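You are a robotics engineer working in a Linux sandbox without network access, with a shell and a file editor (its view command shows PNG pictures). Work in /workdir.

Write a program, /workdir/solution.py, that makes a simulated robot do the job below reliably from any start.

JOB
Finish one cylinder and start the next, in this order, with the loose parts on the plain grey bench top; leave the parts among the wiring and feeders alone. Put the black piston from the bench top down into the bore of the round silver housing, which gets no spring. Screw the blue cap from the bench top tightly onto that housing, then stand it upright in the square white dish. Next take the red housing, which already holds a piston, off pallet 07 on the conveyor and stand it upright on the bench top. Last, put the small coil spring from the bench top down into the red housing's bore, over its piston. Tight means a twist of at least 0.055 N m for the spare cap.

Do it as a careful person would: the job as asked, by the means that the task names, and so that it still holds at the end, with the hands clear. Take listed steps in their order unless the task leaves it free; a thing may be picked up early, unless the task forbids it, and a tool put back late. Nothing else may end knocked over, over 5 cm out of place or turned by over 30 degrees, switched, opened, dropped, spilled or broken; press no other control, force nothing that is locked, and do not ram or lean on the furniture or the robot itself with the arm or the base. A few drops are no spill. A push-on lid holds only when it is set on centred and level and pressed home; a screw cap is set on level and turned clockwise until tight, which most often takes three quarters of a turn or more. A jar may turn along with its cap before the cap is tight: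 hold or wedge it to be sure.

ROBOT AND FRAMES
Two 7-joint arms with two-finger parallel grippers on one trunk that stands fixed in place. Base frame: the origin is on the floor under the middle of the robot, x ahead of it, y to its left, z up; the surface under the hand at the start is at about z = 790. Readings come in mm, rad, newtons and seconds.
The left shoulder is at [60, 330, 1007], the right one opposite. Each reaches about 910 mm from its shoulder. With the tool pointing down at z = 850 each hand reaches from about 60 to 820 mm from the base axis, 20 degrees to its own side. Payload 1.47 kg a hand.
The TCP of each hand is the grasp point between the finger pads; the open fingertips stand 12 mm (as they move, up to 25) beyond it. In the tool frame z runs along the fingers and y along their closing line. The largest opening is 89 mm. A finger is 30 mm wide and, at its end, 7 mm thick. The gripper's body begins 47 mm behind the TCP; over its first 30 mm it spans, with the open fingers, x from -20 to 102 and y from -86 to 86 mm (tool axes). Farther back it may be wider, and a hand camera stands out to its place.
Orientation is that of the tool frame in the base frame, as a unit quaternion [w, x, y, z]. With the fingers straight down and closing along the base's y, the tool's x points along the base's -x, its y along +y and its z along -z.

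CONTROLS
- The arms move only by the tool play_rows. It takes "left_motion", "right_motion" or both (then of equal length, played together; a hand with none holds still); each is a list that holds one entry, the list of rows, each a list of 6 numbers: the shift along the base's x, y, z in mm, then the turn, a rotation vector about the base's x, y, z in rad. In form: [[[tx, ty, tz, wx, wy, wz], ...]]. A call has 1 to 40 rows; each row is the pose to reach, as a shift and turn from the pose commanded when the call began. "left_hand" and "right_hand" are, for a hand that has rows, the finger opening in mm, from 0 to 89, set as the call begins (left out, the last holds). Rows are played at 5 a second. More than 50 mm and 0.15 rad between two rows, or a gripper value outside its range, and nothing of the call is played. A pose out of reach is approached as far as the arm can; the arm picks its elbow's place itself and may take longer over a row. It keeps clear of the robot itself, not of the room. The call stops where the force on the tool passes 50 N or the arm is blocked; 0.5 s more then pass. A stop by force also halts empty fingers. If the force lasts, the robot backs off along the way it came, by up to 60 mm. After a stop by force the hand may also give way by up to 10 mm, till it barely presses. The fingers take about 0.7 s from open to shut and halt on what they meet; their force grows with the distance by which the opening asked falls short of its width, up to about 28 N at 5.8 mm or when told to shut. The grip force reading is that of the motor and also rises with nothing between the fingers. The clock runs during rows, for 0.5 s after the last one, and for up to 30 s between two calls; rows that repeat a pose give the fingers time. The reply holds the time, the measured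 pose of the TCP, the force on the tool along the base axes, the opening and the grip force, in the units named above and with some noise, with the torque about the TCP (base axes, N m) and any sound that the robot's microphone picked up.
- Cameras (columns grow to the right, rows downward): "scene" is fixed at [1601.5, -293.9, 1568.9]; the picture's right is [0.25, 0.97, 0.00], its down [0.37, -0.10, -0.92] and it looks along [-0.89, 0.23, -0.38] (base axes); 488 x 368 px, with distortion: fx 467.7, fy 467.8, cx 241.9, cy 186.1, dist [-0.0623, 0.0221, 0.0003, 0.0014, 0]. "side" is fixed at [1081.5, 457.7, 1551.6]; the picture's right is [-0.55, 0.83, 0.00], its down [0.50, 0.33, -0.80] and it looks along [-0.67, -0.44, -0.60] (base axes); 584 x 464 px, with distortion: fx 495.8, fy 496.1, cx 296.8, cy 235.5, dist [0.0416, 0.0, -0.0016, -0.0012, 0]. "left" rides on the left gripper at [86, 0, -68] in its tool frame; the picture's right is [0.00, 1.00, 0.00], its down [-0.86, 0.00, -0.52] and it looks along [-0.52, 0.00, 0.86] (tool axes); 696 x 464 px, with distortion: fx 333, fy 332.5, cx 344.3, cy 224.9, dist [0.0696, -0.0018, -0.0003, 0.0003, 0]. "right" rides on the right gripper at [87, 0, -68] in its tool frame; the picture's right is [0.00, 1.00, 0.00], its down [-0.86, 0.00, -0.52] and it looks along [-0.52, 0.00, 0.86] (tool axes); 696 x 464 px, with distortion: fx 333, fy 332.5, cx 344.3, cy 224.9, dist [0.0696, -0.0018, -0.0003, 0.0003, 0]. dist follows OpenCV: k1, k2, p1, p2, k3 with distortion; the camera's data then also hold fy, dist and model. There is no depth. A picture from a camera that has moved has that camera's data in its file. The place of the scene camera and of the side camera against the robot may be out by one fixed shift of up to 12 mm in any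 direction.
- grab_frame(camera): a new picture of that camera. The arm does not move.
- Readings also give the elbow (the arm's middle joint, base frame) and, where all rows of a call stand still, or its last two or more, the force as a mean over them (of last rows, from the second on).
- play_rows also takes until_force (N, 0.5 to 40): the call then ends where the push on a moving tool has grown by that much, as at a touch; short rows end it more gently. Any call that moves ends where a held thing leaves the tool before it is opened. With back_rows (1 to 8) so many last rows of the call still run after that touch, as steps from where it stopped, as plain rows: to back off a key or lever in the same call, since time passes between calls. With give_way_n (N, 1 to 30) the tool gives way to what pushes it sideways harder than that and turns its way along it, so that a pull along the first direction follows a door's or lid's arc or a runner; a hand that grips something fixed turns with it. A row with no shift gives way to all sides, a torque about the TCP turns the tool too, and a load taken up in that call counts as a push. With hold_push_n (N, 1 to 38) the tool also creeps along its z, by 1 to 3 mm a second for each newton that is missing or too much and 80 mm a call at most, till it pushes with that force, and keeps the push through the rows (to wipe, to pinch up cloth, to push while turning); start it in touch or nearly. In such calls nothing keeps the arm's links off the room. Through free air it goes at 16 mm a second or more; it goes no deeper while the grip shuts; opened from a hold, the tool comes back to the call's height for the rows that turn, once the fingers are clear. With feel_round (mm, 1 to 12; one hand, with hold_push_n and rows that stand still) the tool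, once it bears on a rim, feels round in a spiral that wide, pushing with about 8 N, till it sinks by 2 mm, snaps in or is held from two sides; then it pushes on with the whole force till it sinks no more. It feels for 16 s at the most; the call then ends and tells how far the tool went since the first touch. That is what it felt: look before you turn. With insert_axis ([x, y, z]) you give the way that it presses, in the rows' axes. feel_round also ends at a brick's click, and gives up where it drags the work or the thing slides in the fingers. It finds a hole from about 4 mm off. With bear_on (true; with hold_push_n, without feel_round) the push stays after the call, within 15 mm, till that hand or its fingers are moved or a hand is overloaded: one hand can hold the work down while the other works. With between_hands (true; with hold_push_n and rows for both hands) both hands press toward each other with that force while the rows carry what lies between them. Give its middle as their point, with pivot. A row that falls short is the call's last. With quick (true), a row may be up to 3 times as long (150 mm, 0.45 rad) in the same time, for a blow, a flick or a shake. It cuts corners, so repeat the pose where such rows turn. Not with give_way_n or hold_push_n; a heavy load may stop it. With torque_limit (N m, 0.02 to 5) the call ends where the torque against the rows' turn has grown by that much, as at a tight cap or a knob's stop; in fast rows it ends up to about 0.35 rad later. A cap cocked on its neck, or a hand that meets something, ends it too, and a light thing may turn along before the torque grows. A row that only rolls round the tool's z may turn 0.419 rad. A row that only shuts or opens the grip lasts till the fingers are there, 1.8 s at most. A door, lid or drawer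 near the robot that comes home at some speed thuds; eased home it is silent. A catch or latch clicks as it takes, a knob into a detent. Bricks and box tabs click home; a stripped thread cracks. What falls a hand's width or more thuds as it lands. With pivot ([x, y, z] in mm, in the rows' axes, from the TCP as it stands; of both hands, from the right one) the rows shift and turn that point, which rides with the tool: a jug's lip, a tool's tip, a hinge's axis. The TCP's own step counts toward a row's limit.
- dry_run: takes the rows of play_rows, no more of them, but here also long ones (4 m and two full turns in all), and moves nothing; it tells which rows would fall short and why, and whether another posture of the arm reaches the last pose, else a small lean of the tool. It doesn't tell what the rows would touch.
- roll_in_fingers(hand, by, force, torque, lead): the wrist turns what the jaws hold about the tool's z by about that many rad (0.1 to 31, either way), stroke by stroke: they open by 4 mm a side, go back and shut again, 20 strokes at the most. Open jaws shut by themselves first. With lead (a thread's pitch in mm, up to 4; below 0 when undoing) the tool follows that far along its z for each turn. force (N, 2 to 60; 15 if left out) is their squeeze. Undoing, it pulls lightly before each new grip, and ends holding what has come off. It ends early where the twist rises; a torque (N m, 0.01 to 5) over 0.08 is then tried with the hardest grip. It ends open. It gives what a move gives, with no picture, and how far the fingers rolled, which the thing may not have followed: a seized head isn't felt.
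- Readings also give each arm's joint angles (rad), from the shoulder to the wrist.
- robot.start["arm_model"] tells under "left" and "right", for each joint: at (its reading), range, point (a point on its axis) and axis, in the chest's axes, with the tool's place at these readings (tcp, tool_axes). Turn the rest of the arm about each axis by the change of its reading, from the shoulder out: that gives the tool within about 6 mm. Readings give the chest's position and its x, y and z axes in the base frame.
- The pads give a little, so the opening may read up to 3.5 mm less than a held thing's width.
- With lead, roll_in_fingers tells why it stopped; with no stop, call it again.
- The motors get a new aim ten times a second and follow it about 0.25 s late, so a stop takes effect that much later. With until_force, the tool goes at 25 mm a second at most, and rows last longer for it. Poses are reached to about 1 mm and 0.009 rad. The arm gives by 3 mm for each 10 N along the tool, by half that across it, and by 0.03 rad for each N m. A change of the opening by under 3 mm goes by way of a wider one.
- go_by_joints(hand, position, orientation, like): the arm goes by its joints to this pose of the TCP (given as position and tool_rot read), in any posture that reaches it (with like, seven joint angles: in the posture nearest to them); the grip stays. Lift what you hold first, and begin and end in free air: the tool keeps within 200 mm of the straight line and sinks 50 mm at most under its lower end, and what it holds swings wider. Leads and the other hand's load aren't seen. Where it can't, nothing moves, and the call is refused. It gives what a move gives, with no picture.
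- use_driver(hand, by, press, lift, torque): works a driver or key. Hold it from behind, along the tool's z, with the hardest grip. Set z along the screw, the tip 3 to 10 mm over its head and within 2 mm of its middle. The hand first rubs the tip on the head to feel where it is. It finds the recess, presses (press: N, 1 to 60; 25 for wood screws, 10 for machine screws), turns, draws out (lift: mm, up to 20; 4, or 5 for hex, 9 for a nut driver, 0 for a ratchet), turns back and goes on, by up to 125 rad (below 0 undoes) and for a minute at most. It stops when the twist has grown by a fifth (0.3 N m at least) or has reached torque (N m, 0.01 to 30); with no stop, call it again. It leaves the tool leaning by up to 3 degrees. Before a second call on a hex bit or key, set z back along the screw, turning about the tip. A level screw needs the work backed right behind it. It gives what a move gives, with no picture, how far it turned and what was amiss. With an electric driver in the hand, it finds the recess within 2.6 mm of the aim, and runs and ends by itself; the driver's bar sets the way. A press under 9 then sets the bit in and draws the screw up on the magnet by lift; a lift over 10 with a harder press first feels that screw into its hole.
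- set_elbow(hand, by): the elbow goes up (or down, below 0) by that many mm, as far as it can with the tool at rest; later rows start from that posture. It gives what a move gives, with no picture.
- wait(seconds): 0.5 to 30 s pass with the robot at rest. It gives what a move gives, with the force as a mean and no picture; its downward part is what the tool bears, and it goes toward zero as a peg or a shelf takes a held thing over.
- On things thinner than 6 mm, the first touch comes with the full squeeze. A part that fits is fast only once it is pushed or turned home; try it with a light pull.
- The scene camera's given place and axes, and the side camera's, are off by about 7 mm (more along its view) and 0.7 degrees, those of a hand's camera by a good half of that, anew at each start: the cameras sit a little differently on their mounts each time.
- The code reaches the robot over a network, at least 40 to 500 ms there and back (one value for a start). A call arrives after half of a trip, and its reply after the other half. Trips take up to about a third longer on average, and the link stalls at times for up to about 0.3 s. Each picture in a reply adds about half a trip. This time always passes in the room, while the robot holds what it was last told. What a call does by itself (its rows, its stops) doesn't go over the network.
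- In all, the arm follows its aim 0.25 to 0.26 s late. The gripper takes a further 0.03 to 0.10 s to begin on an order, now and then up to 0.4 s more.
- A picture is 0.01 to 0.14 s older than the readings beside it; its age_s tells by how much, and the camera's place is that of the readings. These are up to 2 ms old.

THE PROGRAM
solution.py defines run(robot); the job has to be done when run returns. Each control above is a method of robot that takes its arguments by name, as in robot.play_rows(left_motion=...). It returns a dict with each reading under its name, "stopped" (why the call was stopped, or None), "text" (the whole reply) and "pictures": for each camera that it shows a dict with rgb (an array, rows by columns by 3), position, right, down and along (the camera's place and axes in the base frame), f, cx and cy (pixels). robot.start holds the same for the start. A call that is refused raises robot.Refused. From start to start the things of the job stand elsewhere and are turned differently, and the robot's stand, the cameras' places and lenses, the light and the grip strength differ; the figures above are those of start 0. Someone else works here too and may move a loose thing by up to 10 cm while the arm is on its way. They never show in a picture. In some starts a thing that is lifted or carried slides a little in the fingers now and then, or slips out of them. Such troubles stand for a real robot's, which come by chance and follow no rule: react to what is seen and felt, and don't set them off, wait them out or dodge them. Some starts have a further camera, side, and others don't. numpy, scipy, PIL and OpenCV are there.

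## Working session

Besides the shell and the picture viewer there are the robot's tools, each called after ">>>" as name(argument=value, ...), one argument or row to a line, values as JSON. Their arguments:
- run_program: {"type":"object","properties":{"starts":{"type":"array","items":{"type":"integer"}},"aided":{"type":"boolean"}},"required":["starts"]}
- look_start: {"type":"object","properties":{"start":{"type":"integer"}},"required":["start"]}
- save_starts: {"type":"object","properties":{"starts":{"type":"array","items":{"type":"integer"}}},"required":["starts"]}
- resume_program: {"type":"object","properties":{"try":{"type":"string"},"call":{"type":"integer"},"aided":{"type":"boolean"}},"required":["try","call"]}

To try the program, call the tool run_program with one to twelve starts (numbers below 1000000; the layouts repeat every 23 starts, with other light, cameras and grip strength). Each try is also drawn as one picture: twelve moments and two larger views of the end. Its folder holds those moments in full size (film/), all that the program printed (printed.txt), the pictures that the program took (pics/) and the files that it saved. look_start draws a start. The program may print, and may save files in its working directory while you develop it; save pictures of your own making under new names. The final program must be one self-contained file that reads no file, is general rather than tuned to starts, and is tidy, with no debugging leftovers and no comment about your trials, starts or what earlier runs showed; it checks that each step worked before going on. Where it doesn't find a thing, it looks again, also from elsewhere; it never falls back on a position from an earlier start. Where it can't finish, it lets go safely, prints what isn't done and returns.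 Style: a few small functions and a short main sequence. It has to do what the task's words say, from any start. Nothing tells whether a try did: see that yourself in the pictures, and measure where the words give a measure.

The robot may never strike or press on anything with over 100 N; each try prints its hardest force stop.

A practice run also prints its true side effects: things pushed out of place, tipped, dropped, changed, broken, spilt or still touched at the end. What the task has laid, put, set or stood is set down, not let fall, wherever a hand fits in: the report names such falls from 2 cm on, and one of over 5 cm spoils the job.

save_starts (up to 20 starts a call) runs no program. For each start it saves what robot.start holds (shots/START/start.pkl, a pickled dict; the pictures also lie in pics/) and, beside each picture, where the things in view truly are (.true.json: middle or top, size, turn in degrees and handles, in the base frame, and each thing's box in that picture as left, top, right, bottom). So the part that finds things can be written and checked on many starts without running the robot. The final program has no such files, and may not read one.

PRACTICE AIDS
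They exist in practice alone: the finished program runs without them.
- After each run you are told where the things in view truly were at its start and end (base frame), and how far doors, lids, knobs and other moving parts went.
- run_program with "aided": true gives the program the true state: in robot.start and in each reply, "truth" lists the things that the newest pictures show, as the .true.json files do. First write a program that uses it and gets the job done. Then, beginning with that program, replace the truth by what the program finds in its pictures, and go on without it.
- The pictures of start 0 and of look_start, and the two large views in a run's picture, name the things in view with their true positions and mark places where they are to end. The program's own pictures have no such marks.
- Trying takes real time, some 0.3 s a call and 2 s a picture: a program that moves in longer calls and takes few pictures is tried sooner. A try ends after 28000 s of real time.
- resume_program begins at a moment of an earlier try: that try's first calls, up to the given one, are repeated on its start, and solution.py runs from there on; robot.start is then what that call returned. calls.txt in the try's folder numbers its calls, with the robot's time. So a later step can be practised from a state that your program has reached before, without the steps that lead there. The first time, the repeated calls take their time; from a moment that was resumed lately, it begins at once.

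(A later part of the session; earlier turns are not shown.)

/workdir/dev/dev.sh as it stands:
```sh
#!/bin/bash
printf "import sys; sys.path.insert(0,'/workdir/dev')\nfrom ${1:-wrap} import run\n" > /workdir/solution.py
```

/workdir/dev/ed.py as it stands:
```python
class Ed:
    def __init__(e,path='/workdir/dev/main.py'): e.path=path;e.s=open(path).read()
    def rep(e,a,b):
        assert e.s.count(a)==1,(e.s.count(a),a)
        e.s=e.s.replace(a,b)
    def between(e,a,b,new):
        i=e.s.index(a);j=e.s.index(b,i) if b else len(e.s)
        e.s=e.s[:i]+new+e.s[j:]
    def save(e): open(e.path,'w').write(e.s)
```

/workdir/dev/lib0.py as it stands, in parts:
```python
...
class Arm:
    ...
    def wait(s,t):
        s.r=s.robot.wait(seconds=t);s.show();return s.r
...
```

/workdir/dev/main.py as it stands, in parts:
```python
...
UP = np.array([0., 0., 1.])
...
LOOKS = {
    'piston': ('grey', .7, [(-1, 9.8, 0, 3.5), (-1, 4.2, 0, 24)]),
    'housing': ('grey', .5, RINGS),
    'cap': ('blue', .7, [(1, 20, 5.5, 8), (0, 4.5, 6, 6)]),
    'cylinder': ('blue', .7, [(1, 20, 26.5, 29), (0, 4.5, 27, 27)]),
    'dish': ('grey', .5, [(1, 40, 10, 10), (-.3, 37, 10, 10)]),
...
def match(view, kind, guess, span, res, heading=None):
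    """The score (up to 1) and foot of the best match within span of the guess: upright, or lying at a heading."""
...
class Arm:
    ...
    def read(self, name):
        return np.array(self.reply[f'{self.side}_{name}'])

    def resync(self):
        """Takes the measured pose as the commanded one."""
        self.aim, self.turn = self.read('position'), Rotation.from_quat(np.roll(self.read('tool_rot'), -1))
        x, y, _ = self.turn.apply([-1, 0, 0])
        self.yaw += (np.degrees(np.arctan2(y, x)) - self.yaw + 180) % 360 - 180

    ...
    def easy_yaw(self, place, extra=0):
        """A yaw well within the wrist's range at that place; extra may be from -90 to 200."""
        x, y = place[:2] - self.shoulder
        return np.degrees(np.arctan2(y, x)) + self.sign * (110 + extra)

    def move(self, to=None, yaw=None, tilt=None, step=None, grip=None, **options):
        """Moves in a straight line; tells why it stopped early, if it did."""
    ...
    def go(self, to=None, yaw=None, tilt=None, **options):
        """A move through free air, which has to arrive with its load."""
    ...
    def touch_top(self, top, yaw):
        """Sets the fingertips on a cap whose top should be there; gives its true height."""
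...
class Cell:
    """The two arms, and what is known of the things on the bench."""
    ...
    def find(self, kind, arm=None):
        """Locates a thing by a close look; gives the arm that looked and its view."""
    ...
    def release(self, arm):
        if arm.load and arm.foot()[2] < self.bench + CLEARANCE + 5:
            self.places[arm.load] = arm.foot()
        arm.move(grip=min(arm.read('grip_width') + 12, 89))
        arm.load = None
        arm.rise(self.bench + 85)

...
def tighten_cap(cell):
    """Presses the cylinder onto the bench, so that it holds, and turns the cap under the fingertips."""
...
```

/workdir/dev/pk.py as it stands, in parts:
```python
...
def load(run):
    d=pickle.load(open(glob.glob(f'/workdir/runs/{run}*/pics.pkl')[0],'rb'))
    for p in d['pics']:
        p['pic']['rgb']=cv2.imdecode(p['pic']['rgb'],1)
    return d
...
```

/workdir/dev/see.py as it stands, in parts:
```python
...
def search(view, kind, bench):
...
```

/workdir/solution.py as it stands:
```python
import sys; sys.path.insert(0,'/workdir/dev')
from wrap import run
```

View /workdir/v/a.png

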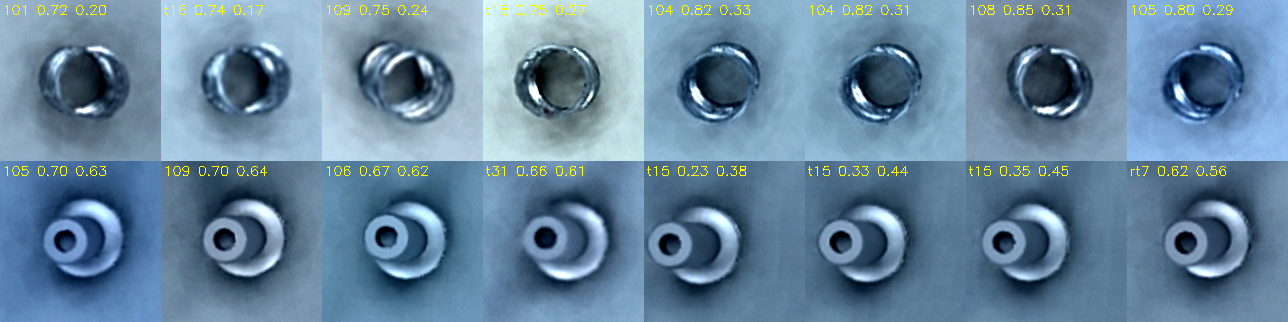

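```bash
cd /workdir/dev; cat > e1.py <<'E'
from ed import Ed
e=Ed()
e.rep("3, .25)[0] > .52","3, .25)[0] > .43")
e.rep("'spring': ('grey', .66,","'spring': ('grey', .63,")
e.rep("if score > .55 * LOOKS[kind][1] and on_plain","if score > .58 * LOOKS[kind][1] and on_plain")
e.rep("score + .13 * (kind == 'spring')","score + .1 * (kind == 'spring')")
e.save()
E
python e1.py; cat > slips.py <<'E'
import glob,re,sys,numpy as np
for path in sorted(glob.glob(f'/workdir/runs/{sys.argv[1]}*/trace.txt')):
    g=None;last=None;lifts=0;o=[]
    for l in open(path):
        m=re.match(r'(\d+) ([\d.]+) [lr] \[(.*?)\].* g ([\d.]+)',l)
        if m:
            last=(float(m[2]),np.array(m[3].split(),float),int(m[1]))
            if "_hand': 0.0}" in l and float(m[4])>3: g=last;lifts+=1
        m=re.search(r'the (.*) slipped out',l)
        if m and g: d=last[1]-g[1];o.append(f'{m[1]} t{last[0]-g[0]:.1f} up{d[2]:.0f} xy{np.hypot(*d[:2]):.0f}')
    if o: print(path.split('/')[-2],lifts,'lifts:','; '.join(o))
E
python slips.py 0
```

```text
021_start6 1 lifts: piston t3.9 up46 xy275
023_start13 6 lifts: cap t3.6 up43 xy97
023_start5 8 lifts: piston t4.4 up43 xy156
024_start16 6 lifts: red housing t2.0 up44 xy1
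024_start6 7 lifts: piston t6.5 up45 xy287; cylinder t1.4 up45 xy0
026_start31 8 lifts: piston t4.2 up43 xy117; cap t1.6 up35 xy1; cylinder t2.4 up44 xy0
027_start18 5 lifts: spring t1.3 up43 xy0
032_start7 5 lifts: spring t5.8 up160 xy67
033_start108 8 lifts: spring t4.3 up43 xy156; spring t3.5 up43 xy39
033_start109 6 lifts: spring t5.3 up44 xy236
```

```bash
cd /workdir/dev; cat > slips.py <<'E'
import glob,re,sys,numpy as np
N={'piston':'large piston','cap':'spare cap','cylinder':'housing','red housing':'red','spring':'coil spring'}
for path in sorted(glob.glob(f'/workdir/runs/{sys.argv[1]}*/trace.txt')):
    g=None;last=None;lifts=0;o=[];L=open(path).read().split('\n')
    for i,l in enumerate(L):
        m=re.match(r'(\d+) ([\d.]+) [lr] \[(.*?)\].* g ([\d.]+)',l)
        if m:
            last=(float(m[2]),np.array(m[3].split(),float),int(m[1]),l)
            if "_hand': 0.0}" in l and float(m[4])>3: g=last;lifts+=1
        m=re.search(r'the (.*) slipped out',l)
        if m and g:
            d=last[1]-g[1];land='same'
            for k in L[i:]:
                if "_hand': 0.0}" in k: break
                q=re.search(r' '+N[m[1]]+r':\[(.*?)\]t(\w+)',k)
                if q: p=np.array(q[1].split(),float);land=f'{np.hypot(*(p[:2]-g[1][:2])):.0f} z{p[2]:.0f} tilt{q[2]}';break
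            o.append(f'{m[1]} t{last[0]-g[0]:.1f} xy{np.hypot(*d[:2]):.0f}{"S" if "left the tool" in last[3] else ""} land {land}')
    if o: print(path.split('/')[-2],lifts,'lifts:','; '.join(o))
E
python slips.py 0
```

```text
021_start6 1 lifts: piston t3.9 xy275S land 97 z812 tilt0
023_start13 6 lifts: cap t3.6 xy97S land 35 z794 tilt0
023_start5 8 lifts: piston t4.4 xy156 land 153 z802 tilt0
024_start16 6 lifts: red housing t2.0 xy1S land 12 z976 tilt6
024_start6 7 lifts: piston t6.5 xy287S land 225 z802 tilt0; cylinder t1.4 xy0 land 39 z802 tilt0
026_start31 8 lifts: piston t4.2 xy117S land 50 z802 tilt0; cap t1.6 xy1S land 9 z794 tilt0; cylinder t2.4 xy0S land 12 z802 tilt0
027_start18 5 lifts: spring t1.3 xy0 land 16 z797 tilt90
032_start7 5 lifts: spring t5.8 xy67 land 219 z887 tilt36
033_start108 8 lifts: spring t4.3 xy156S land 191 z798 tilt0; spring t3.5 xy39S land 75 z797 tilt90
033_start109 6 lifts: spring t5.3 xy236 land 216 z798 tilt0
```

```bash
cd /workdir/dev; cp exp.py exp_lay.py; grep -nE ">>> (feel cap|turned|top|twist)" -B1 ../runs/033_start104/trace.txt | cut -c1-110; cat > exp.py <<'E'
import pickle,glob,numpy as np,main,wrap
from main import UP,norm,orientation,fingertips
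def restore(robot,run):
    d=pickle.load(open(glob.glob(f'/workdir/runs/{run}*/pics.pkl')[0],'rb'))
    c=main.Cell(robot);c.bench=d['bench']
    for a in c.arms:
        a.mount=d['mounts'][a.side]
        e=a.easy_yaw(a.aim,50);a.yaw=e;a.resync()
    return c
def entry(robot):
    c=restore(robot,'033_start104');a=min(c.arms,key=lambda a:a.aim[2])
    def rel():
        for cam in (a.side,'scene'): robot.grab_frame(camera=cam)
        k,h=robot.T['spare cap'],robot.T['housing'];return f'{(k[2]-h[2])%360:.0f}/{h[2]:.0f}'
    def turn(n,by,push):
        o=[]
        for _ in range(n):
            a.move(yaw=a.yaw+by,hold_push_n=push);t=np.mean([robot.wait(seconds=.5)[a.side+'_wrist_torque'][2] for _ in range(1)])
            o.append(f"{a.read('wrist_torque')[2]:.2f}|{t:.2f}@{rel()}")
        main.print(f'{by} {push}N: '+' '.join(o))
    main.print('set on '+rel());a.load='cap'
    turn(6,-15,6);a.resync();c.release(a)
    c.places['cylinder']=np.r_[a.aim[:2],c.bench]
    main.tighten_cap(c);main.print('tight '+rel())
    a,_=c.find('cylinder');top=np.r_[c.places['cylinder'][:2],c.bench+29]
    a.touch_top(top,a.easy_yaw(top,0))
    for _ in range(3): a.move(hold_push_n=30)
    turn(9,8,30);turn(12,-8,30)
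    a.resync();a.go(a.aim+20*UP,step=4)
def run(robot): wrap.run(robot,entry)
E
./dev.sh exp
```

```text
116-92 143.9 r [372.8 167.7 839.6] F [0.4 0.  2.3] Tz 0.02 g 39.3 q7 -1.19 [ 1.   0.5  0.1  1.7 -0.   0.9] {'u
117:>>> feel cap [0. 0. 0.] [-0.15  0.74 -3.5 ]
118-93 146.8 r [374.  168.2 838.7] F [1.4 0.4 5.8] Tz 0.03 g 39.3 q7 0.274 [ 1.2  0.5 -0.2  1.7  0.1  0.9] {'h
119:>>> turned 4.3990823913072745
--
129-101 162.3 l [374.3 167.6 844.5] F [0.1 0.6 0.5] Tz 0.0 g 19.5 q7 0.251 [ 0.8 -0.2 -0.4  2.6 -0.1  0.7] {'u
130:>>> top 0.20000000000004547
--
136-107 169.5 l [380.1 162.8 844. ] F [-1.4 -0.4 29.4] Tz 0.14 g 21.0 q7 -1.297 [ 0.9 -0.2 -0.5  2.6 -0.1  0.7
137:>>> twist [np.float64(0.16), np.float64(0.11), np.float64(0.14)] [ 5.4  -5.06 -0.3 ]
```

>>> resume_program(
  try="033_start104",
  call=92,
  aided=true,
)

```text
start 104: the program ran to its end; ended at 257 s after 142 calls; force stops 0; side effects: none; picture: runs/034_start104/film.png
truly, at the start (base frame, mm): large piston middle [263.0, 165.0, 802.0], turned 44.0 degrees; housing silver top [373.0, 167.0, 793.0], turned 84.0 degrees; large-bore housing middle [373.0, 167.0, 802.0], turned 6.0 degrees; weighing dish top [341.0, -146.0, 793.0], turned 159.0 degrees; large-bore housing middle [692.0, 363.0, 973.0], turned -100.0 degrees; assembly bench top top [380.0, -400.0, 790.0], turned -90.0 degrees; coil spring middle [264.0, 26.0, 798.0], turned -83.0 degrees; housing red top [692.0, 363.0, 964.0], turned -90.0 degrees; spare cap middle [350.0, -20.0, 794.0], turned -90.0 degrees; weighing dish middle [341.0, -146.0, 795.0], turned 159.0 degrees; small piston middle [410.0, -232.0, 802.0], turned -90.0 degrees
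truly, at the end (base frame, mm): large piston middle [379.0, 163.0, 805.0], turned 164.0 degrees; housing silver top [380.0, 164.0, 793.0], turned -142.0 degrees; large-bore housing middle [380.0, 164.0, 802.0], turned 140.0 degrees; weighing dish top [341.0, -146.0, 793.0], turned 159.0 degrees; large-bore housing middle [692.0, 363.0, 973.0], turned -100.0 degrees; assembly bench top top [380.0, -400.0, 790.0], turned -90.0 degrees; coil spring middle [264.0, 26.0, 798.0], turned -83.0 degrees; housing red top [692.0, 363.0, 964.0], turned -90.0 degrees; spare cap middle [380.0, 164.0, 815.0], turned -12.0 degrees; weighing dish middle [341.0, -146.0, 795.0], turned 159.0 degrees; small piston middle [692.0, 363.0, 976.0], turned -90.0 degrees; small piston middle [410.0, -232.0, 802.0], turned -90.0 degrees; stray cap middle [726.0, -69.0, 794.0], turned -90.0 degrees; carrier pallet middle [748.0, 397.0, 944.0], turned -90.0 degrees
truly, parts that move: gauge plunger slides from 0 (shut) to 55 (open) mm: -0 at the start, -0 to -0 on the way, -0 at the end; spring slide slides from 0 (shut) to 80 (open) mm: 0 at the start, 0 to 0 on the way, 0 at the end
set on 245/6
-15 6N: 0.04|-0.01@230/6 0.04|-0.02@216/6 0.05|-0.02@208/-2 0.05|0.04@204/-13 0.04|0.02@201/-25 0.04|0.02@200/-39
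tight 200/172
8 30N: -0.11|-0.04@207/173 -0.09|0.01@215/173 -0.03|-0.02@222/174 -0.08|0.00@230/174 -0.01|-0.02@238/174 -0.05|0.00@245/175 -0.03|-0.01@253/175 -0.15|-0.04@260/176 -0.06|0.02@267/177
-8 30N: 0.02|-0.01@260/176 -0.01|0.02@252/176 0.00|0.03@244/176 0.00|0.01@236/176 0.00|0.01@228/176 0.02|-0.01@221/175 0.03|-0.01@213/175 0.08|0.03@208/172 0.08|-0.01@207/165 0.11|-0.01@207/157 0.15|-0.01@207/149 0.21|0.01@208/140
```

```bash
cd /workdir/runs; for d in 00* 01[0-8]*; do echo "== $d $(wc -l < $d/printed.txt) $(head -c 150 $d/printed.txt | tr '\n' '|')"; done; ls 005*
```

```text
== 003_start1 46 /workdir/runs/003_start1 ['.link', 'solution.py', 'printed.txt', 'pics'] True|[{'name': 'large piston', 'centre': [462.0, 229.0, 802.0], 'size': [20.0
== 004_start1 91 2.2 right cmd [ 300. -350. 1150.] err [ 0.  -0.6  0. ] [0.23 0.   0.11] F [0.3, 0.4, -0.3] T [-0.04, 0.02, 0.0] g 88.8 0.2 None|5.4 left cmd [360. 150
== 005_start1 166 2.2 right cmd [ 300. -350. 1150.] err [ 0.  -0.6  0. ] [0.23 0.   0.11] F [0.3, 0.4, -0.3] T [-0.04, 0.02, 0.0] g 88.8 0.2 None|5.0 left cmd [462. 229
== 006_start1 43 2.2 right cmd [ 300. -350. 1150.] err [ 0.  -1.   0.6] [0.23 0.   0.11] F [0.3, 0.4, -0.4] T [-0.04, 0.02, 0.0] g 88.8 0.2 None|6.0 left cmd [450.  30
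== 007_start1 27 6.3 l [461.6 229.4 831.2] yaw 90.1 e [-0.4  0.4  0. ] F [0.0, -0.1, 0.1] T [-0.02, 0.0, 0.02] g 29.8 0.1 q7 -1.346 |11.1 l [583.9 138.  859. ] yaw 90.
== 008_start1 33 34.0 l [585.  138.9 840.5] yaw -80.0 e [0. 0. 0.] F [-0.1, 0.1, 0.0] T [-0.02, 0.02, -0.02] g 50.4 0.1 q7 1.81 |34.8 l [585.2 139.2 850.2] yaw -80.0 e
== 009_start1 19     housing [589.0, 135.0] yaw 108.0 tilt 0 [790.0, 815.0] | are cap [589.0, 135.0] yaw 96.0 tilt 1 [811.0, 819.0] | |100.8 l [583.7 139.8 821.5] yaw 
== 010_start1 21 116.1 l [583.9 138.2 848.8] yaw 54.9 e [-10.4   4.  -24.8] F [-0.5, 0.0, 0.5] T [0.0, 0.01, 0.03] g 23.8 0.1 q7 -1.801 stopped in row 1 (left hand): t
== 011_start1 11 124.0 l [581.6 142.7 848.3] yaw 45.2 e [ 0.  -0.1 -0.1] F [-0.6, 0.5, -1.1] T [-0.02, 0.0, 0.02] g 39.6 26.6 q7 -1.969 |128.5 l [448.7  30.2 999.5] ya
== 012_start1 29 1 yaw -179.4 z 999.5 first [-0.05  0.06] mean [-0.05  0.05 -0.2 ] rel -10 hy -163.0 dz 21.0,12.0 tilt 0 |1 yaw -178.2 z 999.5 first [-0.03  0.02] mean
== 013_start1 68 -5 yaw 175.1 z 999.5 [ 0.17 -0.2  -0.2 ] rel -12 hy -163.0 dz 21.0,12.0 tilt 0 |-10 yaw 164.6 z 999.7 [ 0.28 -0.31  0.6 ] rel -12 hy -169.0 dz 22.0,13
== 014_start1 15 set (0, 0) 280 [584.6 138.5 840.6] rel 34 hy -124.0 dz 22.0,14.0 tilt 0 [585.0, 138.0, 816.0] [585.0, 138.0, 802.0]|set (0, 0) 260 [585.4 138.6 840.6]
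== 015_start1 28    free [584.8 139.3 840.5] rel 37 hy -102.0 dz 21.0,13.0 tilt 0|set (0, 0) [ 0.2 -0.1  0.2] rel 36 hy -171.0 dz 22.0,13.0 tilt 0 [585.0, 139.0, 816.0
== 016_start1 0 
== 016_start17 4 5.3 l [ 279.7   97.1 1061.3] yaw -0.0 e [-0.3 -2.9  1.3] F [-0.3, 0.8, 0.3] T [0.06, 0.02, 0.01] g 88.7 0.0 q7 -2.176 |23.4 l [401.3  27.2 949.3] yaw 
== 016_start8 5 15.7 r [ 278.2 -402.8 1148. ] yaw -20.0 e [-1.8 -2.8 -2. ] F [0.1, 0.3, -0.4] T [-0.02, -0.04, 0.0] g 88.8 0.0 q7 -2.388 |38.5 l [ 298.1 -183.7  933.8
== 017_start11 0 
== 017_start20 1 73.6 r [351.  -23.8 949.9] yaw -10.0 e [ 1.  -3.8 -0.1] F [0.0, 0.3, -0.4] T [-0.03, 0.0, 0.02] g 88.9 0.1 q7 -2.124 |
== 017_start3 13 2.4 r [ 281.6 -399.4 1146.5] yaw -20.0 e [ 1.6  0.6 -3.5] F [0.0, 0.1, 0.1] T [0.0, 0.0, 0.0] g 88.9 0.1 q7 -2.409 |13.7 r [ 480.7 -197.3 1063. ] yaw 
== 017_start33 3 2.8 r [ 281.8 -399.8 1146.8] yaw -20.1 e [ 1.8  0.2 -3.2] F [0.4, 1.0, -0.8] T [-0.02, -0.03, -0.01] g 88.9 0.1 q7 -2.634 |20.4 l [401.5 -21.9 947.1] 
== 017_start4 2 23.0 l [393.6  40.8 864.9] yaw 9.9 e [-0.72  2.99 -0.1 ] F [0.6, -0.5, 0.2] T [0.0, 0.02, 0.02] g 88.8 0.0 q7 -2.274 |69.9 l [ 637.3  411.9 1054.5] ya
== 017_start45 7 7.0 l [ 479.6   97.3 1057.3] yaw -0.0 e [-0.4 -2.7 -2.7] F [1.4, 0.3, 0.7] T [0.02, 0.0, 0.0] g 88.8 0.1 q7 -2.635 |14.2 r [ 483.2 -198.7 1060.5] yaw 
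== 017_start5 0 
== 018_start1 12 [ 0.09 -0.13  0.4   0.    0.    0.09] w[0.49 0.77 0.4 ] 0[ 0.09 -0.33 -0.5 ] d[ 0.09 -0.13 -0.4   0.11  0.01  0.09]|     [ 0.09 -0.13  0.3 ] [-0.91 -0
calls.txt
film.png
printed.txt
solution.py
```

```bash
cd /workdir/runs; cut -c1-130 012_start1/printed.txt; echo; cut -c1-100 013_start1/printed.txt | sed 's/ dz.*//' | paste - - | cut -c1-170; echo; cut -c1-110 014_start1/printed.txt; echo;  cut -c1-120 015_start1/printed.txt; cat 012_start1/solution.py | head -50
```

```text
1 yaw -179.4 z 999.5 first [-0.05  0.06] mean [-0.05  0.05 -0.2 ] rel -10 hy -163.0 dz 21.0,12.0 tilt 0 
1 yaw -178.2 z 999.5 first [-0.03  0.02] mean [-0.04  0.05 -0.2 ] rel -9 hy -163.0 dz 21.0,13.0 tilt 0 
1 yaw -177.3 z 999.7 first [-0.02  0.02] mean [-0.03  0.02 -0.36] rel -8 hy -163.0 dz 21.0,13.0 tilt 1 
1 yaw -176.3 z 999.7 first [-0.04  0.  ] mean [-0.03 -0.01 -0.98] rel -7 hy -163.0 dz 22.0,13.0 tilt 1 
2 yaw -174.4 z 1000.0 first [-0.03  0.02] mean [-0.03  0.01  0.06] rel -5 hy -163.0 dz 21.0,13.0 tilt 1 
4 yaw -170.4 z 1000.0 first [-0.02  0.01] mean [-0.02 -0.02 -0.14] rel -1 hy -163.0 dz 22.0,13.0 tilt 1 
10 yaw -160.4 z 999.8 first [-0.01 -0.01] mean [-0.02 -0.03  0.04] rel 9 hy -163.0 dz 21.0,13.0 tilt 0 
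20 yaw -140.1 z 1000.1 first [ 0.01 -0.06] mean [-0.01 -0.03  0.56] rel 30 hy -163.0 dz 22.0,13.0 tilt 0 
-20 yaw -160.0 z 1000.0 first [ 0.01 -0.04] mean [ 0.03 -0.03  0.26] rel 10 hy -163.0 dz 22.0,13.0 tilt 1 
-10 yaw -170.1 z 999.7 first [ 0.07 -0.05] mean [ 0.04 -0.06  0.1 ] rel 0 hy -163.0 dz 21.0,13.0 tilt 0 
-4 yaw -173.9 z 999.8 first [ 0.05 -0.04] mean [ 0.04 -0.06  0.56] rel -4 hy -163.0 dz 21.0,13.0 tilt 1 
-2 yaw -176.2 z 999.7 first [ 0.05 -0.08] mean [ 0.06 -0.07  0.48] rel -6 hy -163.0 dz 21.0,13.0 tilt 1 
-2 yaw -177.9 z 999.7 first [ 0.04 -0.09] mean [ 0.03 -0.09  0.34] rel -8 hy -163.0 dz 21.0,13.0 tilt 1 
-1 yaw -179.0 z 999.7 first [ 0.02 -0.07] mean [ 0.01 -0.06  0.42] rel -9 hy -163.0 dz 21.0,13.0 tilt 1 
-1 yaw -180.0 z 999.6 first [ 0.03 -0.07] mean [ 0.03 -0.08  0.72] rel -10 hy -163.0 dz 21.0,13.0 tilt 1 
-1 yaw 179.0 z 999.6 first [ 0.09 -0.1 ] mean [ 0.03 -0.08  0.44] rel -11 hy -163.0 dz 21.0,13.0 tilt 1 
-1 yaw 178.2 z 999.6 first [ 0.11 -0.11] mean [ 0.1  -0.12  0.4 ] rel -11 hy -163.0 dz 21.0,13.0 tilt 1 
-1 yaw 177.1 z 999.7 first [ 0.19 -0.14] mean [ 0.13 -0.13 -0.42] rel -11 hy -163.0 dz 21.0,13.0 tilt 1 
-1 yaw 176.4 z 1000.2 first [ 0.13 -0.17] mean [ 0.13 -0.14 -2.1 ] rel -11 hy -163.0 dz 22.0,13.0 tilt 1 
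-1 yaw 175.2 z 999.9 first [ 0.22 -0.22] mean [ 0.18 -0.19  0.02] rel -11 hy -163.0 dz 21.0,13.0 tilt 1 
1 yaw 175.6 z 999.8 first [0.01 0.03] mean [-0.    0.01 -0.02] rel -11 hy -163.0 dz 21.0,13.0 tilt 1 
1 yaw 176.6 z 999.7 first [-0.03  0.02] mean [-0.04  0.01  0.06] rel -10 hy -163.0 dz 21.0,13.0 tilt 1 
1 yaw 177.7 z 999.8 first [-0.08  0.06] mean [-0.04  0.05 -0.06] rel -9 hy -163.0 dz 21.0,13.0 tilt 1 
1 yaw 178.7 z 999.7 first [-0.02  0.04] mean [-0.03  0.04  0.  ] rel -8 hy -163.0 dz 21.0,13.0 tilt 1 
1 yaw 179.5 z 999.7 first [-0.04  0.04] mean [-0.05  0.06  0.  ] rel -7 hy -163.0 dz 21.0,13.0 tilt 1 
1 yaw -179.5 z 999.8 first [-0.06  0.06] mean [-0.05  0.04  0.54] rel -6 hy -163.0 dz 21.0,13.0 tilt 1 
1 yaw -178.3 z 999.8 first [-0.06  0.05] mean [-0.06  0.04  0.5 ] rel -5 hy -163.0 dz 21.0,13.0 tilt 1 
1 yaw -177.2 z 999.8 first [-0.01  0.04] mean [-0.02  0.03  0.28] rel -4 hy -163.0 dz 21.0,13.0 tilt 1 
2 yaw -175.2 z 999.8 first [-0.03  0.07] mean [-0.03  0.06  0.54] rel -2 hy -163.0 dz 21.0,13.0 tilt 1 

-5 yaw 175.1 z 999.5 [ 0.17 -0.2  -0.2 ] rel -12 hy -163.0	-10 yaw 164.6 z 999.7 [ 0.28 -0.31  0.6 ] rel -12 hy -169.0
-20 yaw 144.7 z 999.8 [ 0.2  -0.19 -0.7 ] rel -11 hy -173.0	2 yaw 146.5 z 999.7 [-0.03  0.06 -0.2 ] rel -10 hy -172.0
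2 yaw 148.8 z 999.8 [-0.04  0.07  0.28] rel -8 hy -172.0	2 yaw 150.7 z 999.8 [-0.03  0.05  0.35] rel -6 hy -172.0
2 yaw 153.0 z 999.8 [-0.03  0.03 -0.12] rel -4 hy -172.0	60 yaw -147.0 z 1000.4 [-0.01 -0.01  0.2 ] rel 56 hy -172.0
lift [0.2, -0.2, 0.3] rel 56 hy -172.0	50 yaw -97.2 z 1008.1 [ 0.01 -0.02  0.3 ] rel 106 hy -172.0
set [ 449.6   29.3 1002.6] rel 106 hy -172.0	-25 yaw -122.1 z 1002.8 [ 0.04 -0.01  0.3 ] rel 81 hy -172.0
-25 yaw -147.4 z 1003.1 [-0.01  0.01 -0.1 ] rel 56 hy -172.0	-25 yaw -172.3 z 1002.9 [ 0.03 -0.01  0.5 ] rel 31 hy -172.0
-25 yaw 162.8 z 1002.7 [ 0.01  0.01 -0.4 ] rel 6 hy -172.0	-25 yaw 137.8 z 1003.3 [0.   0.01 0.6 ] rel -19 hy -172.0
-25 yaw 112.7 z 1003.4 [0.01 0.03 0.  ] rel -44 hy -172.0	-25 yaw 88.1 z 1003.2 [ 0.01 -0.02  0.4 ] rel -69 hy -172.0
-25 yaw 62.9 z 1003.0 [-0.02 -0.01  0.6 ] rel -94 hy -172.0	210 yaw -87.2 z 1002.8 [-0.01 -0.03 -0.5 ] rel 116 hy -172.0
lift [0.3, 0.1, -0.4] rel 116 hy -172.0	50 yaw -37.3 z 1010.9 [ 0.   0.  -0.5] rel 166 hy -172.0
set [ 449.9   29.1 1001.7] rel 166 hy -172.0	-25 yaw -62.2 z 1001.4 [ 0.02 -0.03  0.3 ] rel 141 hy -172.0
-25 yaw -87.2 z 1001.6 [-0.05 -0.02  1.3 ] rel 116 hy -172.0	-25 yaw -112.2 z 1001.7 [0.   0.01 0.1 ] rel 91 hy -172.0
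-25 yaw -137.3 z 1001.6 [-0.04 -0.03 -0.5 ] rel 66 hy -172.0	-25 yaw -162.1 z 1001.6 [0. 0. 0.] rel 41 hy -172.0
-25 yaw 172.9 z 1002.0 [ 0.   -0.04  0.  ] rel 16 hy -172.0	-25 yaw 147.8 z 1001.7 [ 0.   0.  -0.2] rel -9 hy -172.0
-25 yaw 122.9 z 1001.6 [ 0.   -0.01 -0.8 ] rel -34 hy -172.0	210 yaw -27.1 z 1001.4 [0.01 0.03 0.4 ] rel 176 hy -172.0
lift [0.0, -0.2, -0.8] rel 176 hy -172.0	50 yaw 7.2 z 1008.8 [ 0.04  0.02 -0.5 ] rel -149 hy -172.0
set [ 449.4   30.  1000.5] rel -149 hy -172.0	-25 yaw -17.7 z 1000.6 [-0.02  0.01 -0.4 ] rel -174 hy -172.0
-25 yaw -42.7 z 1000.3 [ 0.02  0.01 -0.3 ] rel 161 hy -172.0	-25 yaw -67.7 z 1000.2 [0.   0.01 0.  ] rel 136 hy -172.0
-25 yaw -92.4 z 1000.1 [ 0.   0.  -0.5] rel 111 hy -172.0	-25 yaw -117.6 z 1000.3 [-0.02 -0.05 -0.4 ] rel 86 hy -172.0
-25 yaw -142.6 z 1000.1 [-0.02  0.04  0.5 ] rel 61 hy -172.0	-25 yaw -167.6 z 1000.6 [ 0.03 -0.01 -0.2 ] rel 36 hy -172.0
-25 yaw 167.6 z 1000.8 [ 0.   -0.03 -0.7 ] rel 11 hy -172.0	210 yaw 7.5 z 1000.0 [-0.02 -0.01 -0.1 ] rel -149 hy -172.0
lift [-0.3, 0.1, -0.6] rel -149 hy -172.0	50 yaw 7.3 z 1007.9 [-0.01 -0.02 -0.2 ] rel -149 hy -172.0
set [449.1  29.8 999.4] rel -149 hy -172.0	-25 yaw -17.5 z 999.5 [ 0.   -0.02  1.1 ] rel -174 hy -172.0
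-25 yaw -42.6 z 999.5 [-0.03  0.01  0.1 ] rel 161 hy -172.0	-25 yaw -67.6 z 999.8 [ 0.02 -0.01 -0.1 ] rel 136 hy -172.0
-25 yaw -92.4 z 999.9 [ 0.02  0.04 -0.3 ] rel 111 hy -172.0	-25 yaw -117.3 z 999.9 [ 0.   -0.04 -1.3 ] rel 86 hy -172.0
-25 yaw -142.4 z 999.6 [-0.01 -0.04  0.6 ] rel 61 hy -172.0	-25 yaw -167.5 z 999.5 [-0.01 -0.01 -0.4 ] rel 36 hy -172.0
-25 yaw 167.5 z 999.5 [-0.01 -0.05 -0.3 ] rel 11 hy -172.0	210 yaw 7.5 z 999.6 [-0.05 -0.04  0.1 ] rel -149 hy -172.0
lift [-0.3, -0.6, 0.4] rel -149 hy -172.0	50 yaw 7.5 z 1006.7 [-0.01 -0.02 -0.1 ] rel -149 hy -172.0
set [448.5  30.  998.5] rel -149 hy -172.0	-25 yaw -17.5 z 998.6 [0.01 0.   0.1 ] rel -174 hy -172.0
-25 yaw -42.5 z 998.7 [-0.01  0.    0.2 ] rel 161 hy -172.0	-25 yaw -67.6 z 998.8 [0.   0.01 0.4 ] rel 136 hy -172.0
-25 yaw -92.6 z 998.9 [-0.02 -0.01  0.2 ] rel 111 hy -172.0	-25 yaw -117.3 z 998.6 [-0.03  0.04 -0.3 ] rel 86 hy -172.0
-25 yaw -142.4 z 998.4 [ 0.   -0.02  0.1 ] rel 61 hy -172.0	-25 yaw -167.5 z 998.4 [0.02 0.   0.3 ] rel 36 hy -172.0
-25 yaw 167.6 z 998.3 [ 0.05 -0.01  0.  ] rel 11 hy -172.0	210 yaw 7.5 z 998.5 [-0.02 -0.01 -0.6 ] rel -149 hy -172.0

set (0, 0) 280 [584.6 138.5 840.6] rel 34 hy -124.0 dz 22.0,14.0 tilt 0 [585.0, 138.0, 816.0] [585.0, 138.0, 8
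set (0, 0) 260 [585.4 138.6 840.6] rel 34 hy -144.0 dz 22.0,13.0 tilt 0 [585.0, 138.0, 816.0] [585.0, 139.0, 8
set (0, 0) 240 [585.3 138.8 840.5] rel 34 hy -164.0 dz 22.0,13.0 tilt 0 [585.0, 139.0, 816.0] [585.0, 139.0, 8
set (0, 0) 220 [584.6 138.8 840.6] rel 34 hy 176.0 dz 22.0,13.0 tilt 0 [585.0, 139.0, 816.0] [585.0, 139.0, 80
set (0, 0) 200 [585.4 139.2 840.4] rel 34 hy 156.0 dz 22.0,13.0 tilt 0 [585.0, 139.0, 816.0] [585.0, 139.0, 80
set (0, 0) 180 [585.  139.2 840.5] rel 34 hy 136.0 dz 22.0,13.0 tilt 0 [585.0, 139.0, 816.0] [585.0, 139.0, 80
set (0, 0) 160 [584.8 139.2 840.7] rel 34 hy 116.0 dz 22.0,13.0 tilt 0 [585.0, 139.0, 816.0] [585.0, 139.0, 80
set (0, 0) 140 [585.  138.4 840.6] rel 34 hy 96.0 dz 22.0,13.0 tilt 1 [585.0, 139.0, 816.0] [585.0, 139.0, 803
set (1, 0) 160 [586.  139.5 840.6] rel 34 hy 116.0 dz 22.0,13.0 tilt 0 [586.0, 140.0, 816.0] [586.0, 140.0, 80
set (2, 0) 160 [587.8 139.7 840.6] rel 34 hy 116.0 dz 22.0,13.0 tilt 0 [588.0, 140.0, 816.0] [588.0, 140.0, 80
set (3, 0) 160 [591.5 140.4 840.5] rel 34 hy 116.0 dz 22.0,13.0 tilt 0 [591.0, 140.0, 816.0] [591.0, 140.0, 80
set (0, 1) 160 [590.8 140.2 840.7] rel 35 hy 115.0 dz 22.0,13.0 tilt 1 [591.0, 140.0, 816.0] [591.0, 141.0, 80
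set (0, 2) 160 [591.2 143.5 840.3] rel 34 hy 116.0 dz 22.0,13.0 tilt 0 [591.0, 144.0, 816.0] [591.0, 144.0, 80
set (0, -1) 160 [591.2 143.2 840.6] rel 35 hy 115.0 dz 22.0,13.0 tilt 0 [591.0, 143.0, 816.0] [591.0, 143.0, 8
set (0, -2) 160 [590.8 141.  840.5] rel 34 hy 116.0 dz 22.0,13.0 tilt 0 [591.0, 141.0, 816.0] [591.0, 141.0, 8

   free [584.8 139.3 840.5] rel 37 hy -102.0 dz 21.0,13.0 tilt 0
set (0, 0) [ 0.2 -0.1  0.2] rel 36 hy -171.0 dz 22.0,13.0 tilt 0 [585.0, 139.0, 816.0] [585.0, 139.0, 803.0]
   turned rel -8 hy 168.0 dz 21.0,13.0 tilt 0 [-0.5, 0.0, 5.5] [0.03, -0.07, 0.03]
   free [584.3 139.3 839.9] rel -8 hy -123.0 dz 21.0,13.0 tilt 0
set (0, 0) [0.1 0.1 0. ] rel -8 hy 168.0 dz 21.0,12.0 tilt 0 [584.0, 139.0, 815.0] [584.0, 140.0, 803.0]
   turned rel -11 hy 106.0 dz 21.0,13.0 tilt 0 [-0.7, -1.6, 6.1] [-0.06, 0.07, 0.04]
   free [584.2 139.2 839.8] rel -10 hy 175.0 dz 21.0,12.0 tilt 0
set (1, 0) [ 0.6 -0.4  0.1] rel -10 hy 175.0 dz 21.0,12.0 tilt 0 [585.0, 139.0, 815.0] [585.0, 139.0, 803.0]
   turned rel -11 hy 111.0 dz 21.0,13.0 tilt 0 [0.2, -0.3, 5.2] [0.0, 0.04, 0.06]
   free [585.1 139.4 840.7] rel -12 hy -179.0 dz 21.0,13.0 tilt 0
set (1.7, 0) [ 2.5  0.4 -1.1] rel -12 hy -179.0 dz 21.0,12.0 tilt 0 [587.0, 140.0, 815.0] [587.0, 140.0, 803.0]
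   turned rel -12 hy 116.0 dz 21.0,13.0 tilt 0 [-0.8, -0.7, 6.9] [-0.05, 0.06, -0.04]
   free [587.  139.  839.5] rel -11 hy -175.0 dz 22.0,13.0 tilt 0
set (2.5, 0) [ 1.8 -0.5  0.3] rel -11 hy -175.0 dz 21.0,12.0 tilt 0 [589.0, 138.0, 815.0] [589.0, 138.0, 803.0]
   turned rel -12 hy 121.0 dz 21.0,13.0 tilt 0 [0.7, -1.0, 5.4] [-0.08, -0.01, -0.01]
   free [588.9 138.8 839.6] rel -12 hy -169.0 dz 21.0,13.0 tilt 0
set (0, 1) [0.3 1.1 0.1] rel -12 hy -169.0 dz 21.0,12.0 tilt 0 [589.0, 140.0, 815.0] [589.0, 140.0, 803.0]
   turned rel -11 hy 125.0 dz 21.0,13.0 tilt 0 [-0.6, -0.2, 6.0] [0.03, -0.03, 0.02]
   free [588.8 140.4 839.6] rel -11 hy -165.0 dz 21.0,12.0 tilt 0
set (0, 1.7) [ 0.   1.9 -0.1] rel -11 hy -165.0 dz 21.0,12.0 tilt 0 [589.0, 142.0, 815.0] [589.0, 142.0, 803.0]
   turned rel -12 hy 131.0 dz 21.0,13.0 tilt 0 [0.2, 1.1, 5.5] [-0.02, -0.02, 0.01]
   free [588.5 142.8 840.2] rel -11 hy -160.0 dz 21.0,13.0 tilt 0
set (0, -2.5) [ 0.2 -2.4 -0.8] rel -11 hy -160.0 dz 21.0,13.0 tilt 0 [589.0, 140.0, 815.0] [589.0, 140.0, 802.0]
   turned rel -11 hy 135.0 dz 21.0,13.0 tilt 0 [-0.1, -0.2, 5.2] [-0.04, -0.04, 0.02]
   free [588.  140.8 839.2] rel -11 hy -155.0 dz 21.0,13.0 tilt 0
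set (3.5, 0) [ 3.  -0.6  0.2] rel -11 hy -155.0 dz 21.0,12.0 tilt 0 [591.0, 140.0, 815.0] [591.0, 140.0, 803.0]
   turned rel -11 hy 140.0 dz 21.0,13.0 tilt 0 [-0.5, 0.2, 5.9] [-0.09, 0.05, 0.01]
   free [591.  140.8 839.4] rel -11 hy -150.0 dz 22.0,13.0 tilt 0
import sys; sys.path.insert(0,'/workdir/dev')
from lib0 import *
def run(robot):
    L=Arm(robot,'left')
    robot.grab_frame(camera='left')
    def step(a,n=4):
        r=L.move(spin=a,v=False);v=[];ex=extra(r)
        for i in range(n+1):
            v.append([r['left_wrist_torque'][2],r['right_wrist_torque'][2],r['left_contact_force'][2]])
            if i<n:r=robot.wait(seconds=0.5)
        v=np.array(v)
        print(a,'yaw %.1f z %.1f'%(L.yaw,L.pos[2]),'first',v[0,:2],'mean',v.mean(0).round(3),rel(r),ex)
    for a in [1,1,1,1,2,4,10,20,-20,-10,-4,-2,-2,-1,-1,-1,-1,-1,-1,-1,1,1,1,1,1,1,1,1,2]: step(a)
```

```bash
cd /workdir/dev; cat > rel.py <<'E'
import glob,pickle,sys,re,numpy as np
for pat in sys.argv[1:]:
  for path in sorted(glob.glob(f'/workdir/runs/{pat}*/trace.txt')):
    L=open(path).read().split('\n');n=0;ev=[]
    for l in L:
        m=re.match(r'(\d+) ',l)
        if m: n=int(m[1])
        if l.startswith('>>> turned'): ev.append(('turn',n))
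        if l.startswith('>>> twist'): ev.append(('tw',n))
    if not ev: continue
    P=pickle.load(open(path.replace('trace.txt','pics.pkl'),'rb'))['pics']
    def rel(p):
        T=p['truth'] or [];c=[t for t in T if t['name']=='spare cap'];s=[t for t in T if t['name']=='housing silver']
        if not c or not s: return None
        h=[t for t in T if t['name']=='large-bore housing' and np.hypot(*(np.array(t['centre'][:2])-s[0]['top'][:2]))<5]
        return c[0]['yaw']-h[0]['yaw'] if h else None
    R=[(p['n'],rel(p)) for p in P if rel(p) is not None]
    t=[n for k,n in ev if k=='turn'][-1]
    try:
        r0=[r for n,r in R if n<t][-1]
        print(path.split('/')[-2],[int((r0-[r for n,r in R if n>e][0])%360) for k,e in ev if e>=t],'end',int((r0-R[-1][1])%360))
    except IndexError: print(path,'?')
E
python rel.py 024 026 027 033
```

```text
024_start14 [57, 116, 117] end 116
024_start15 [45, 45] end 45
024_start16 [46, 46] end 46
024_start6 [36, 36] end 36
026_start19 [46, 45] end 45
026_start21 [53, 59, 58] end 58
026_start22 [45, 45] end 44
026_start31 [41, 46] end 46
026_start34 [45, 45] end 45
026_start40 [45, 45] end 45
026_start43 [45, 45] end 45
027_start18 [45, 45] end 45
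033_start100 [45, 45] end 45
033_start101 [46, 46] end 46
033_start102 [43, 46] end 45
033_start103 [46, 45] end 45
033_start104 [46, 46] end 46
033_start105 [52, 52] end 52
033_start106 [45, 45] end 45
033_start107 [45, 45] end 45
033_start108 [45, 44] end 44
033_start109 [46, 46] end 46
033_start110 [45, 45] end 45
033_start111 [45, 45] end 45
```

```bash
cd /workdir/dev; python - <<'E'
import pickle,numpy as np
P=pickle.load(open('/workdir/runs/024_start6/pics.pkl','rb'))['pics']
last=None
for p in P:
    T=p['truth'] or [];o=[(t['name'][:9],t.get('yaw'),t.get('tilt'),(t.get('centre') or t['top'])) for t in T if t['name'] in('spare cap','housing silver')]
    if o!=last and o: print(p['n'],o)
    last=o or last
E
grep -nE ">>> (gauge|feel cap|turned|top|twist)" ../runs/024_start6/trace.txt | cut -c1-110
```

```text
3 [('housing s', 11.0, None, [478.0, 199.0, 793.0]), ('spare cap', -90.0, 0, [400.0, -20.0, 794.0])]
124 [('housing s', 10.0, None, [479.0, 199.0, 793.0]), ('spare cap', -90.0, 0, [400.0, -20.0, 794.0])]
136 [('housing s', 10.0, None, [479.0, 199.0, 793.0]), ('spare cap', -17.0, 0, [476.0, 255.0, 838.0])]
149 [('housing s', -35.0, None, [479.0, 200.0, 793.0]), ('spare cap', -98.0, 0, [479.0, 200.0, 815.0])]
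165 [('housing s', -125.0, None, [478.0, 199.0, 793.0]), ('spare cap', 172.0, 0, [478.0, 199.0, 815.0])]
182 [('housing s', -121.0, None, [447.0, 224.0, 793.0]), ('spare cap', 176.0, 0, [447.0, 224.0, 815.0])]
207 [('housing s', -67.0, None, [460.0, -118.0, 877.0]), ('spare cap', -130.0, 0, [460.0, -118.0, 899.0])]
215 [('housing s', -67.0, None, [448.0, -142.0, 796.0]), ('spare cap', -130.0, 0, [448.0, -142.0, 818.0])]
221 [('housing s', -67.0, None, [448.0, -142.0, 796.0])]
240 [('housing s', -67.0, None, [448.0, -142.0, 796.0]), ('spare cap', -130.0, 0, [448.0, -142.0, 818.0])]
173:>>> gauge [-4.23 -0.94 -0.1 ]
178:>>> feel cap [0. 0. 0.] [-0.26  0.6  -3.4 ]
180:>>> turned 3.8996480706896364
192:>>> top 0.09999999999990905
199:>>> twist [np.float64(0.12), np.float64(0.16), np.float64(0.18)] [ 7.52 -5.06 -0.2 ]
```

```bash
cd /workdir/dev; python - <<'E'
from ed import Ed
e=Ed('/workdir/dev/exp.py')
e.rep("turn(9,8,30);turn(12,-8,30)","turn(2,18,30);turn(3,-30,30);turn(2,18,30);turn(8,-8,30)")
e.rep("turn(6,-15,6)","turn(1,-20,6)")
e.save()
E
```

```text
(no output)
```

>>> resume_program(
  try="033_start104",
  call=92,
  aided=true,
)

```text
start 104: the program ran to its end; ended at 231 s after 98 calls; force stops 0; side effects: none; picture: runs/035_start104/film.png
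truly, at the start (base frame, mm): large piston middle [263.0, 165.0, 802.0], turned 44.0 degrees; housing silver top [373.0, 167.0, 793.0], turned 84.0 degrees; large-bore housing middle [373.0, 167.0, 802.0], turned 6.0 degrees; weighing dish top [341.0, -146.0, 793.0], turned 159.0 degrees; large-bore housing middle [692.0, 363.0, 973.0], turned -100.0 degrees; assembly bench top top [380.0, -400.0, 790.0], turned -90.0 degrees; coil spring middle [264.0, 26.0, 798.0], turned -83.0 degrees; housing red top [692.0, 363.0, 964.0], turned -90.0 degrees; spare cap middle [350.0, -20.0, 794.0], turned -90.0 degrees; weighing dish middle [341.0, -146.0, 795.0], turned 159.0 degrees; small piston middle [410.0, -232.0, 802.0], turned -90.0 degrees
truly, at the end (base frame, mm): large piston middle [374.0, 167.0, 805.0], turned -117.0 degrees; housing silver top [375.0, 168.0, 793.0], turned -62.0 degrees; large-bore housing middle [375.0, 168.0, 802.0], turned -140.0 degrees; weighing dish top [341.0, -146.0, 793.0], turned 159.0 degrees; large-bore housing middle [692.0, 363.0, 973.0], turned -100.0 degrees; assembly bench top top [380.0, -400.0, 790.0], turned -90.0 degrees; coil spring middle [264.0, 26.0, 798.0], turned -83.0 degrees; housing red top [692.0, 363.0, 964.0], turned -90.0 degrees; spare cap middle [375.0, 168.0, 815.0], turned 60.0 degrees; weighing dish middle [341.0, -146.0, 795.0], turned 159.0 degrees; small piston middle [692.0, 363.0, 976.0], turned -90.0 degrees; small piston middle [410.0, -232.0, 802.0], turned -90.0 degrees; stray cap middle [726.0, -69.0, 794.0], turned -90.0 degrees; carrier pallet middle [748.0, 397.0, 944.0], turned -90.0 degrees
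set on 245/6
-20 6N: 0.04|-0.01@225/6
tight 200/-58
18 30N: -0.13|-0.05@217/-58 -0.01|-0.05@235/-57
-30 30N: 0.00|0.01@206/-58 0.15|0.01@200/-82 0.11|0.00@200/-112
18 30N: -0.01|0.01@218/-112 -0.02|0.01@234/-111
-8 30N: 0.02|-0.01@227/-111 0.00|-0.01@218/-111 0.03|-0.01@212/-112 0.03|0.01@204/-112 0.03|-0.02@200/-116 0.15|0.02@200/-124 0.08|0.02@200/-132 0.12|0.02@200/-140
```

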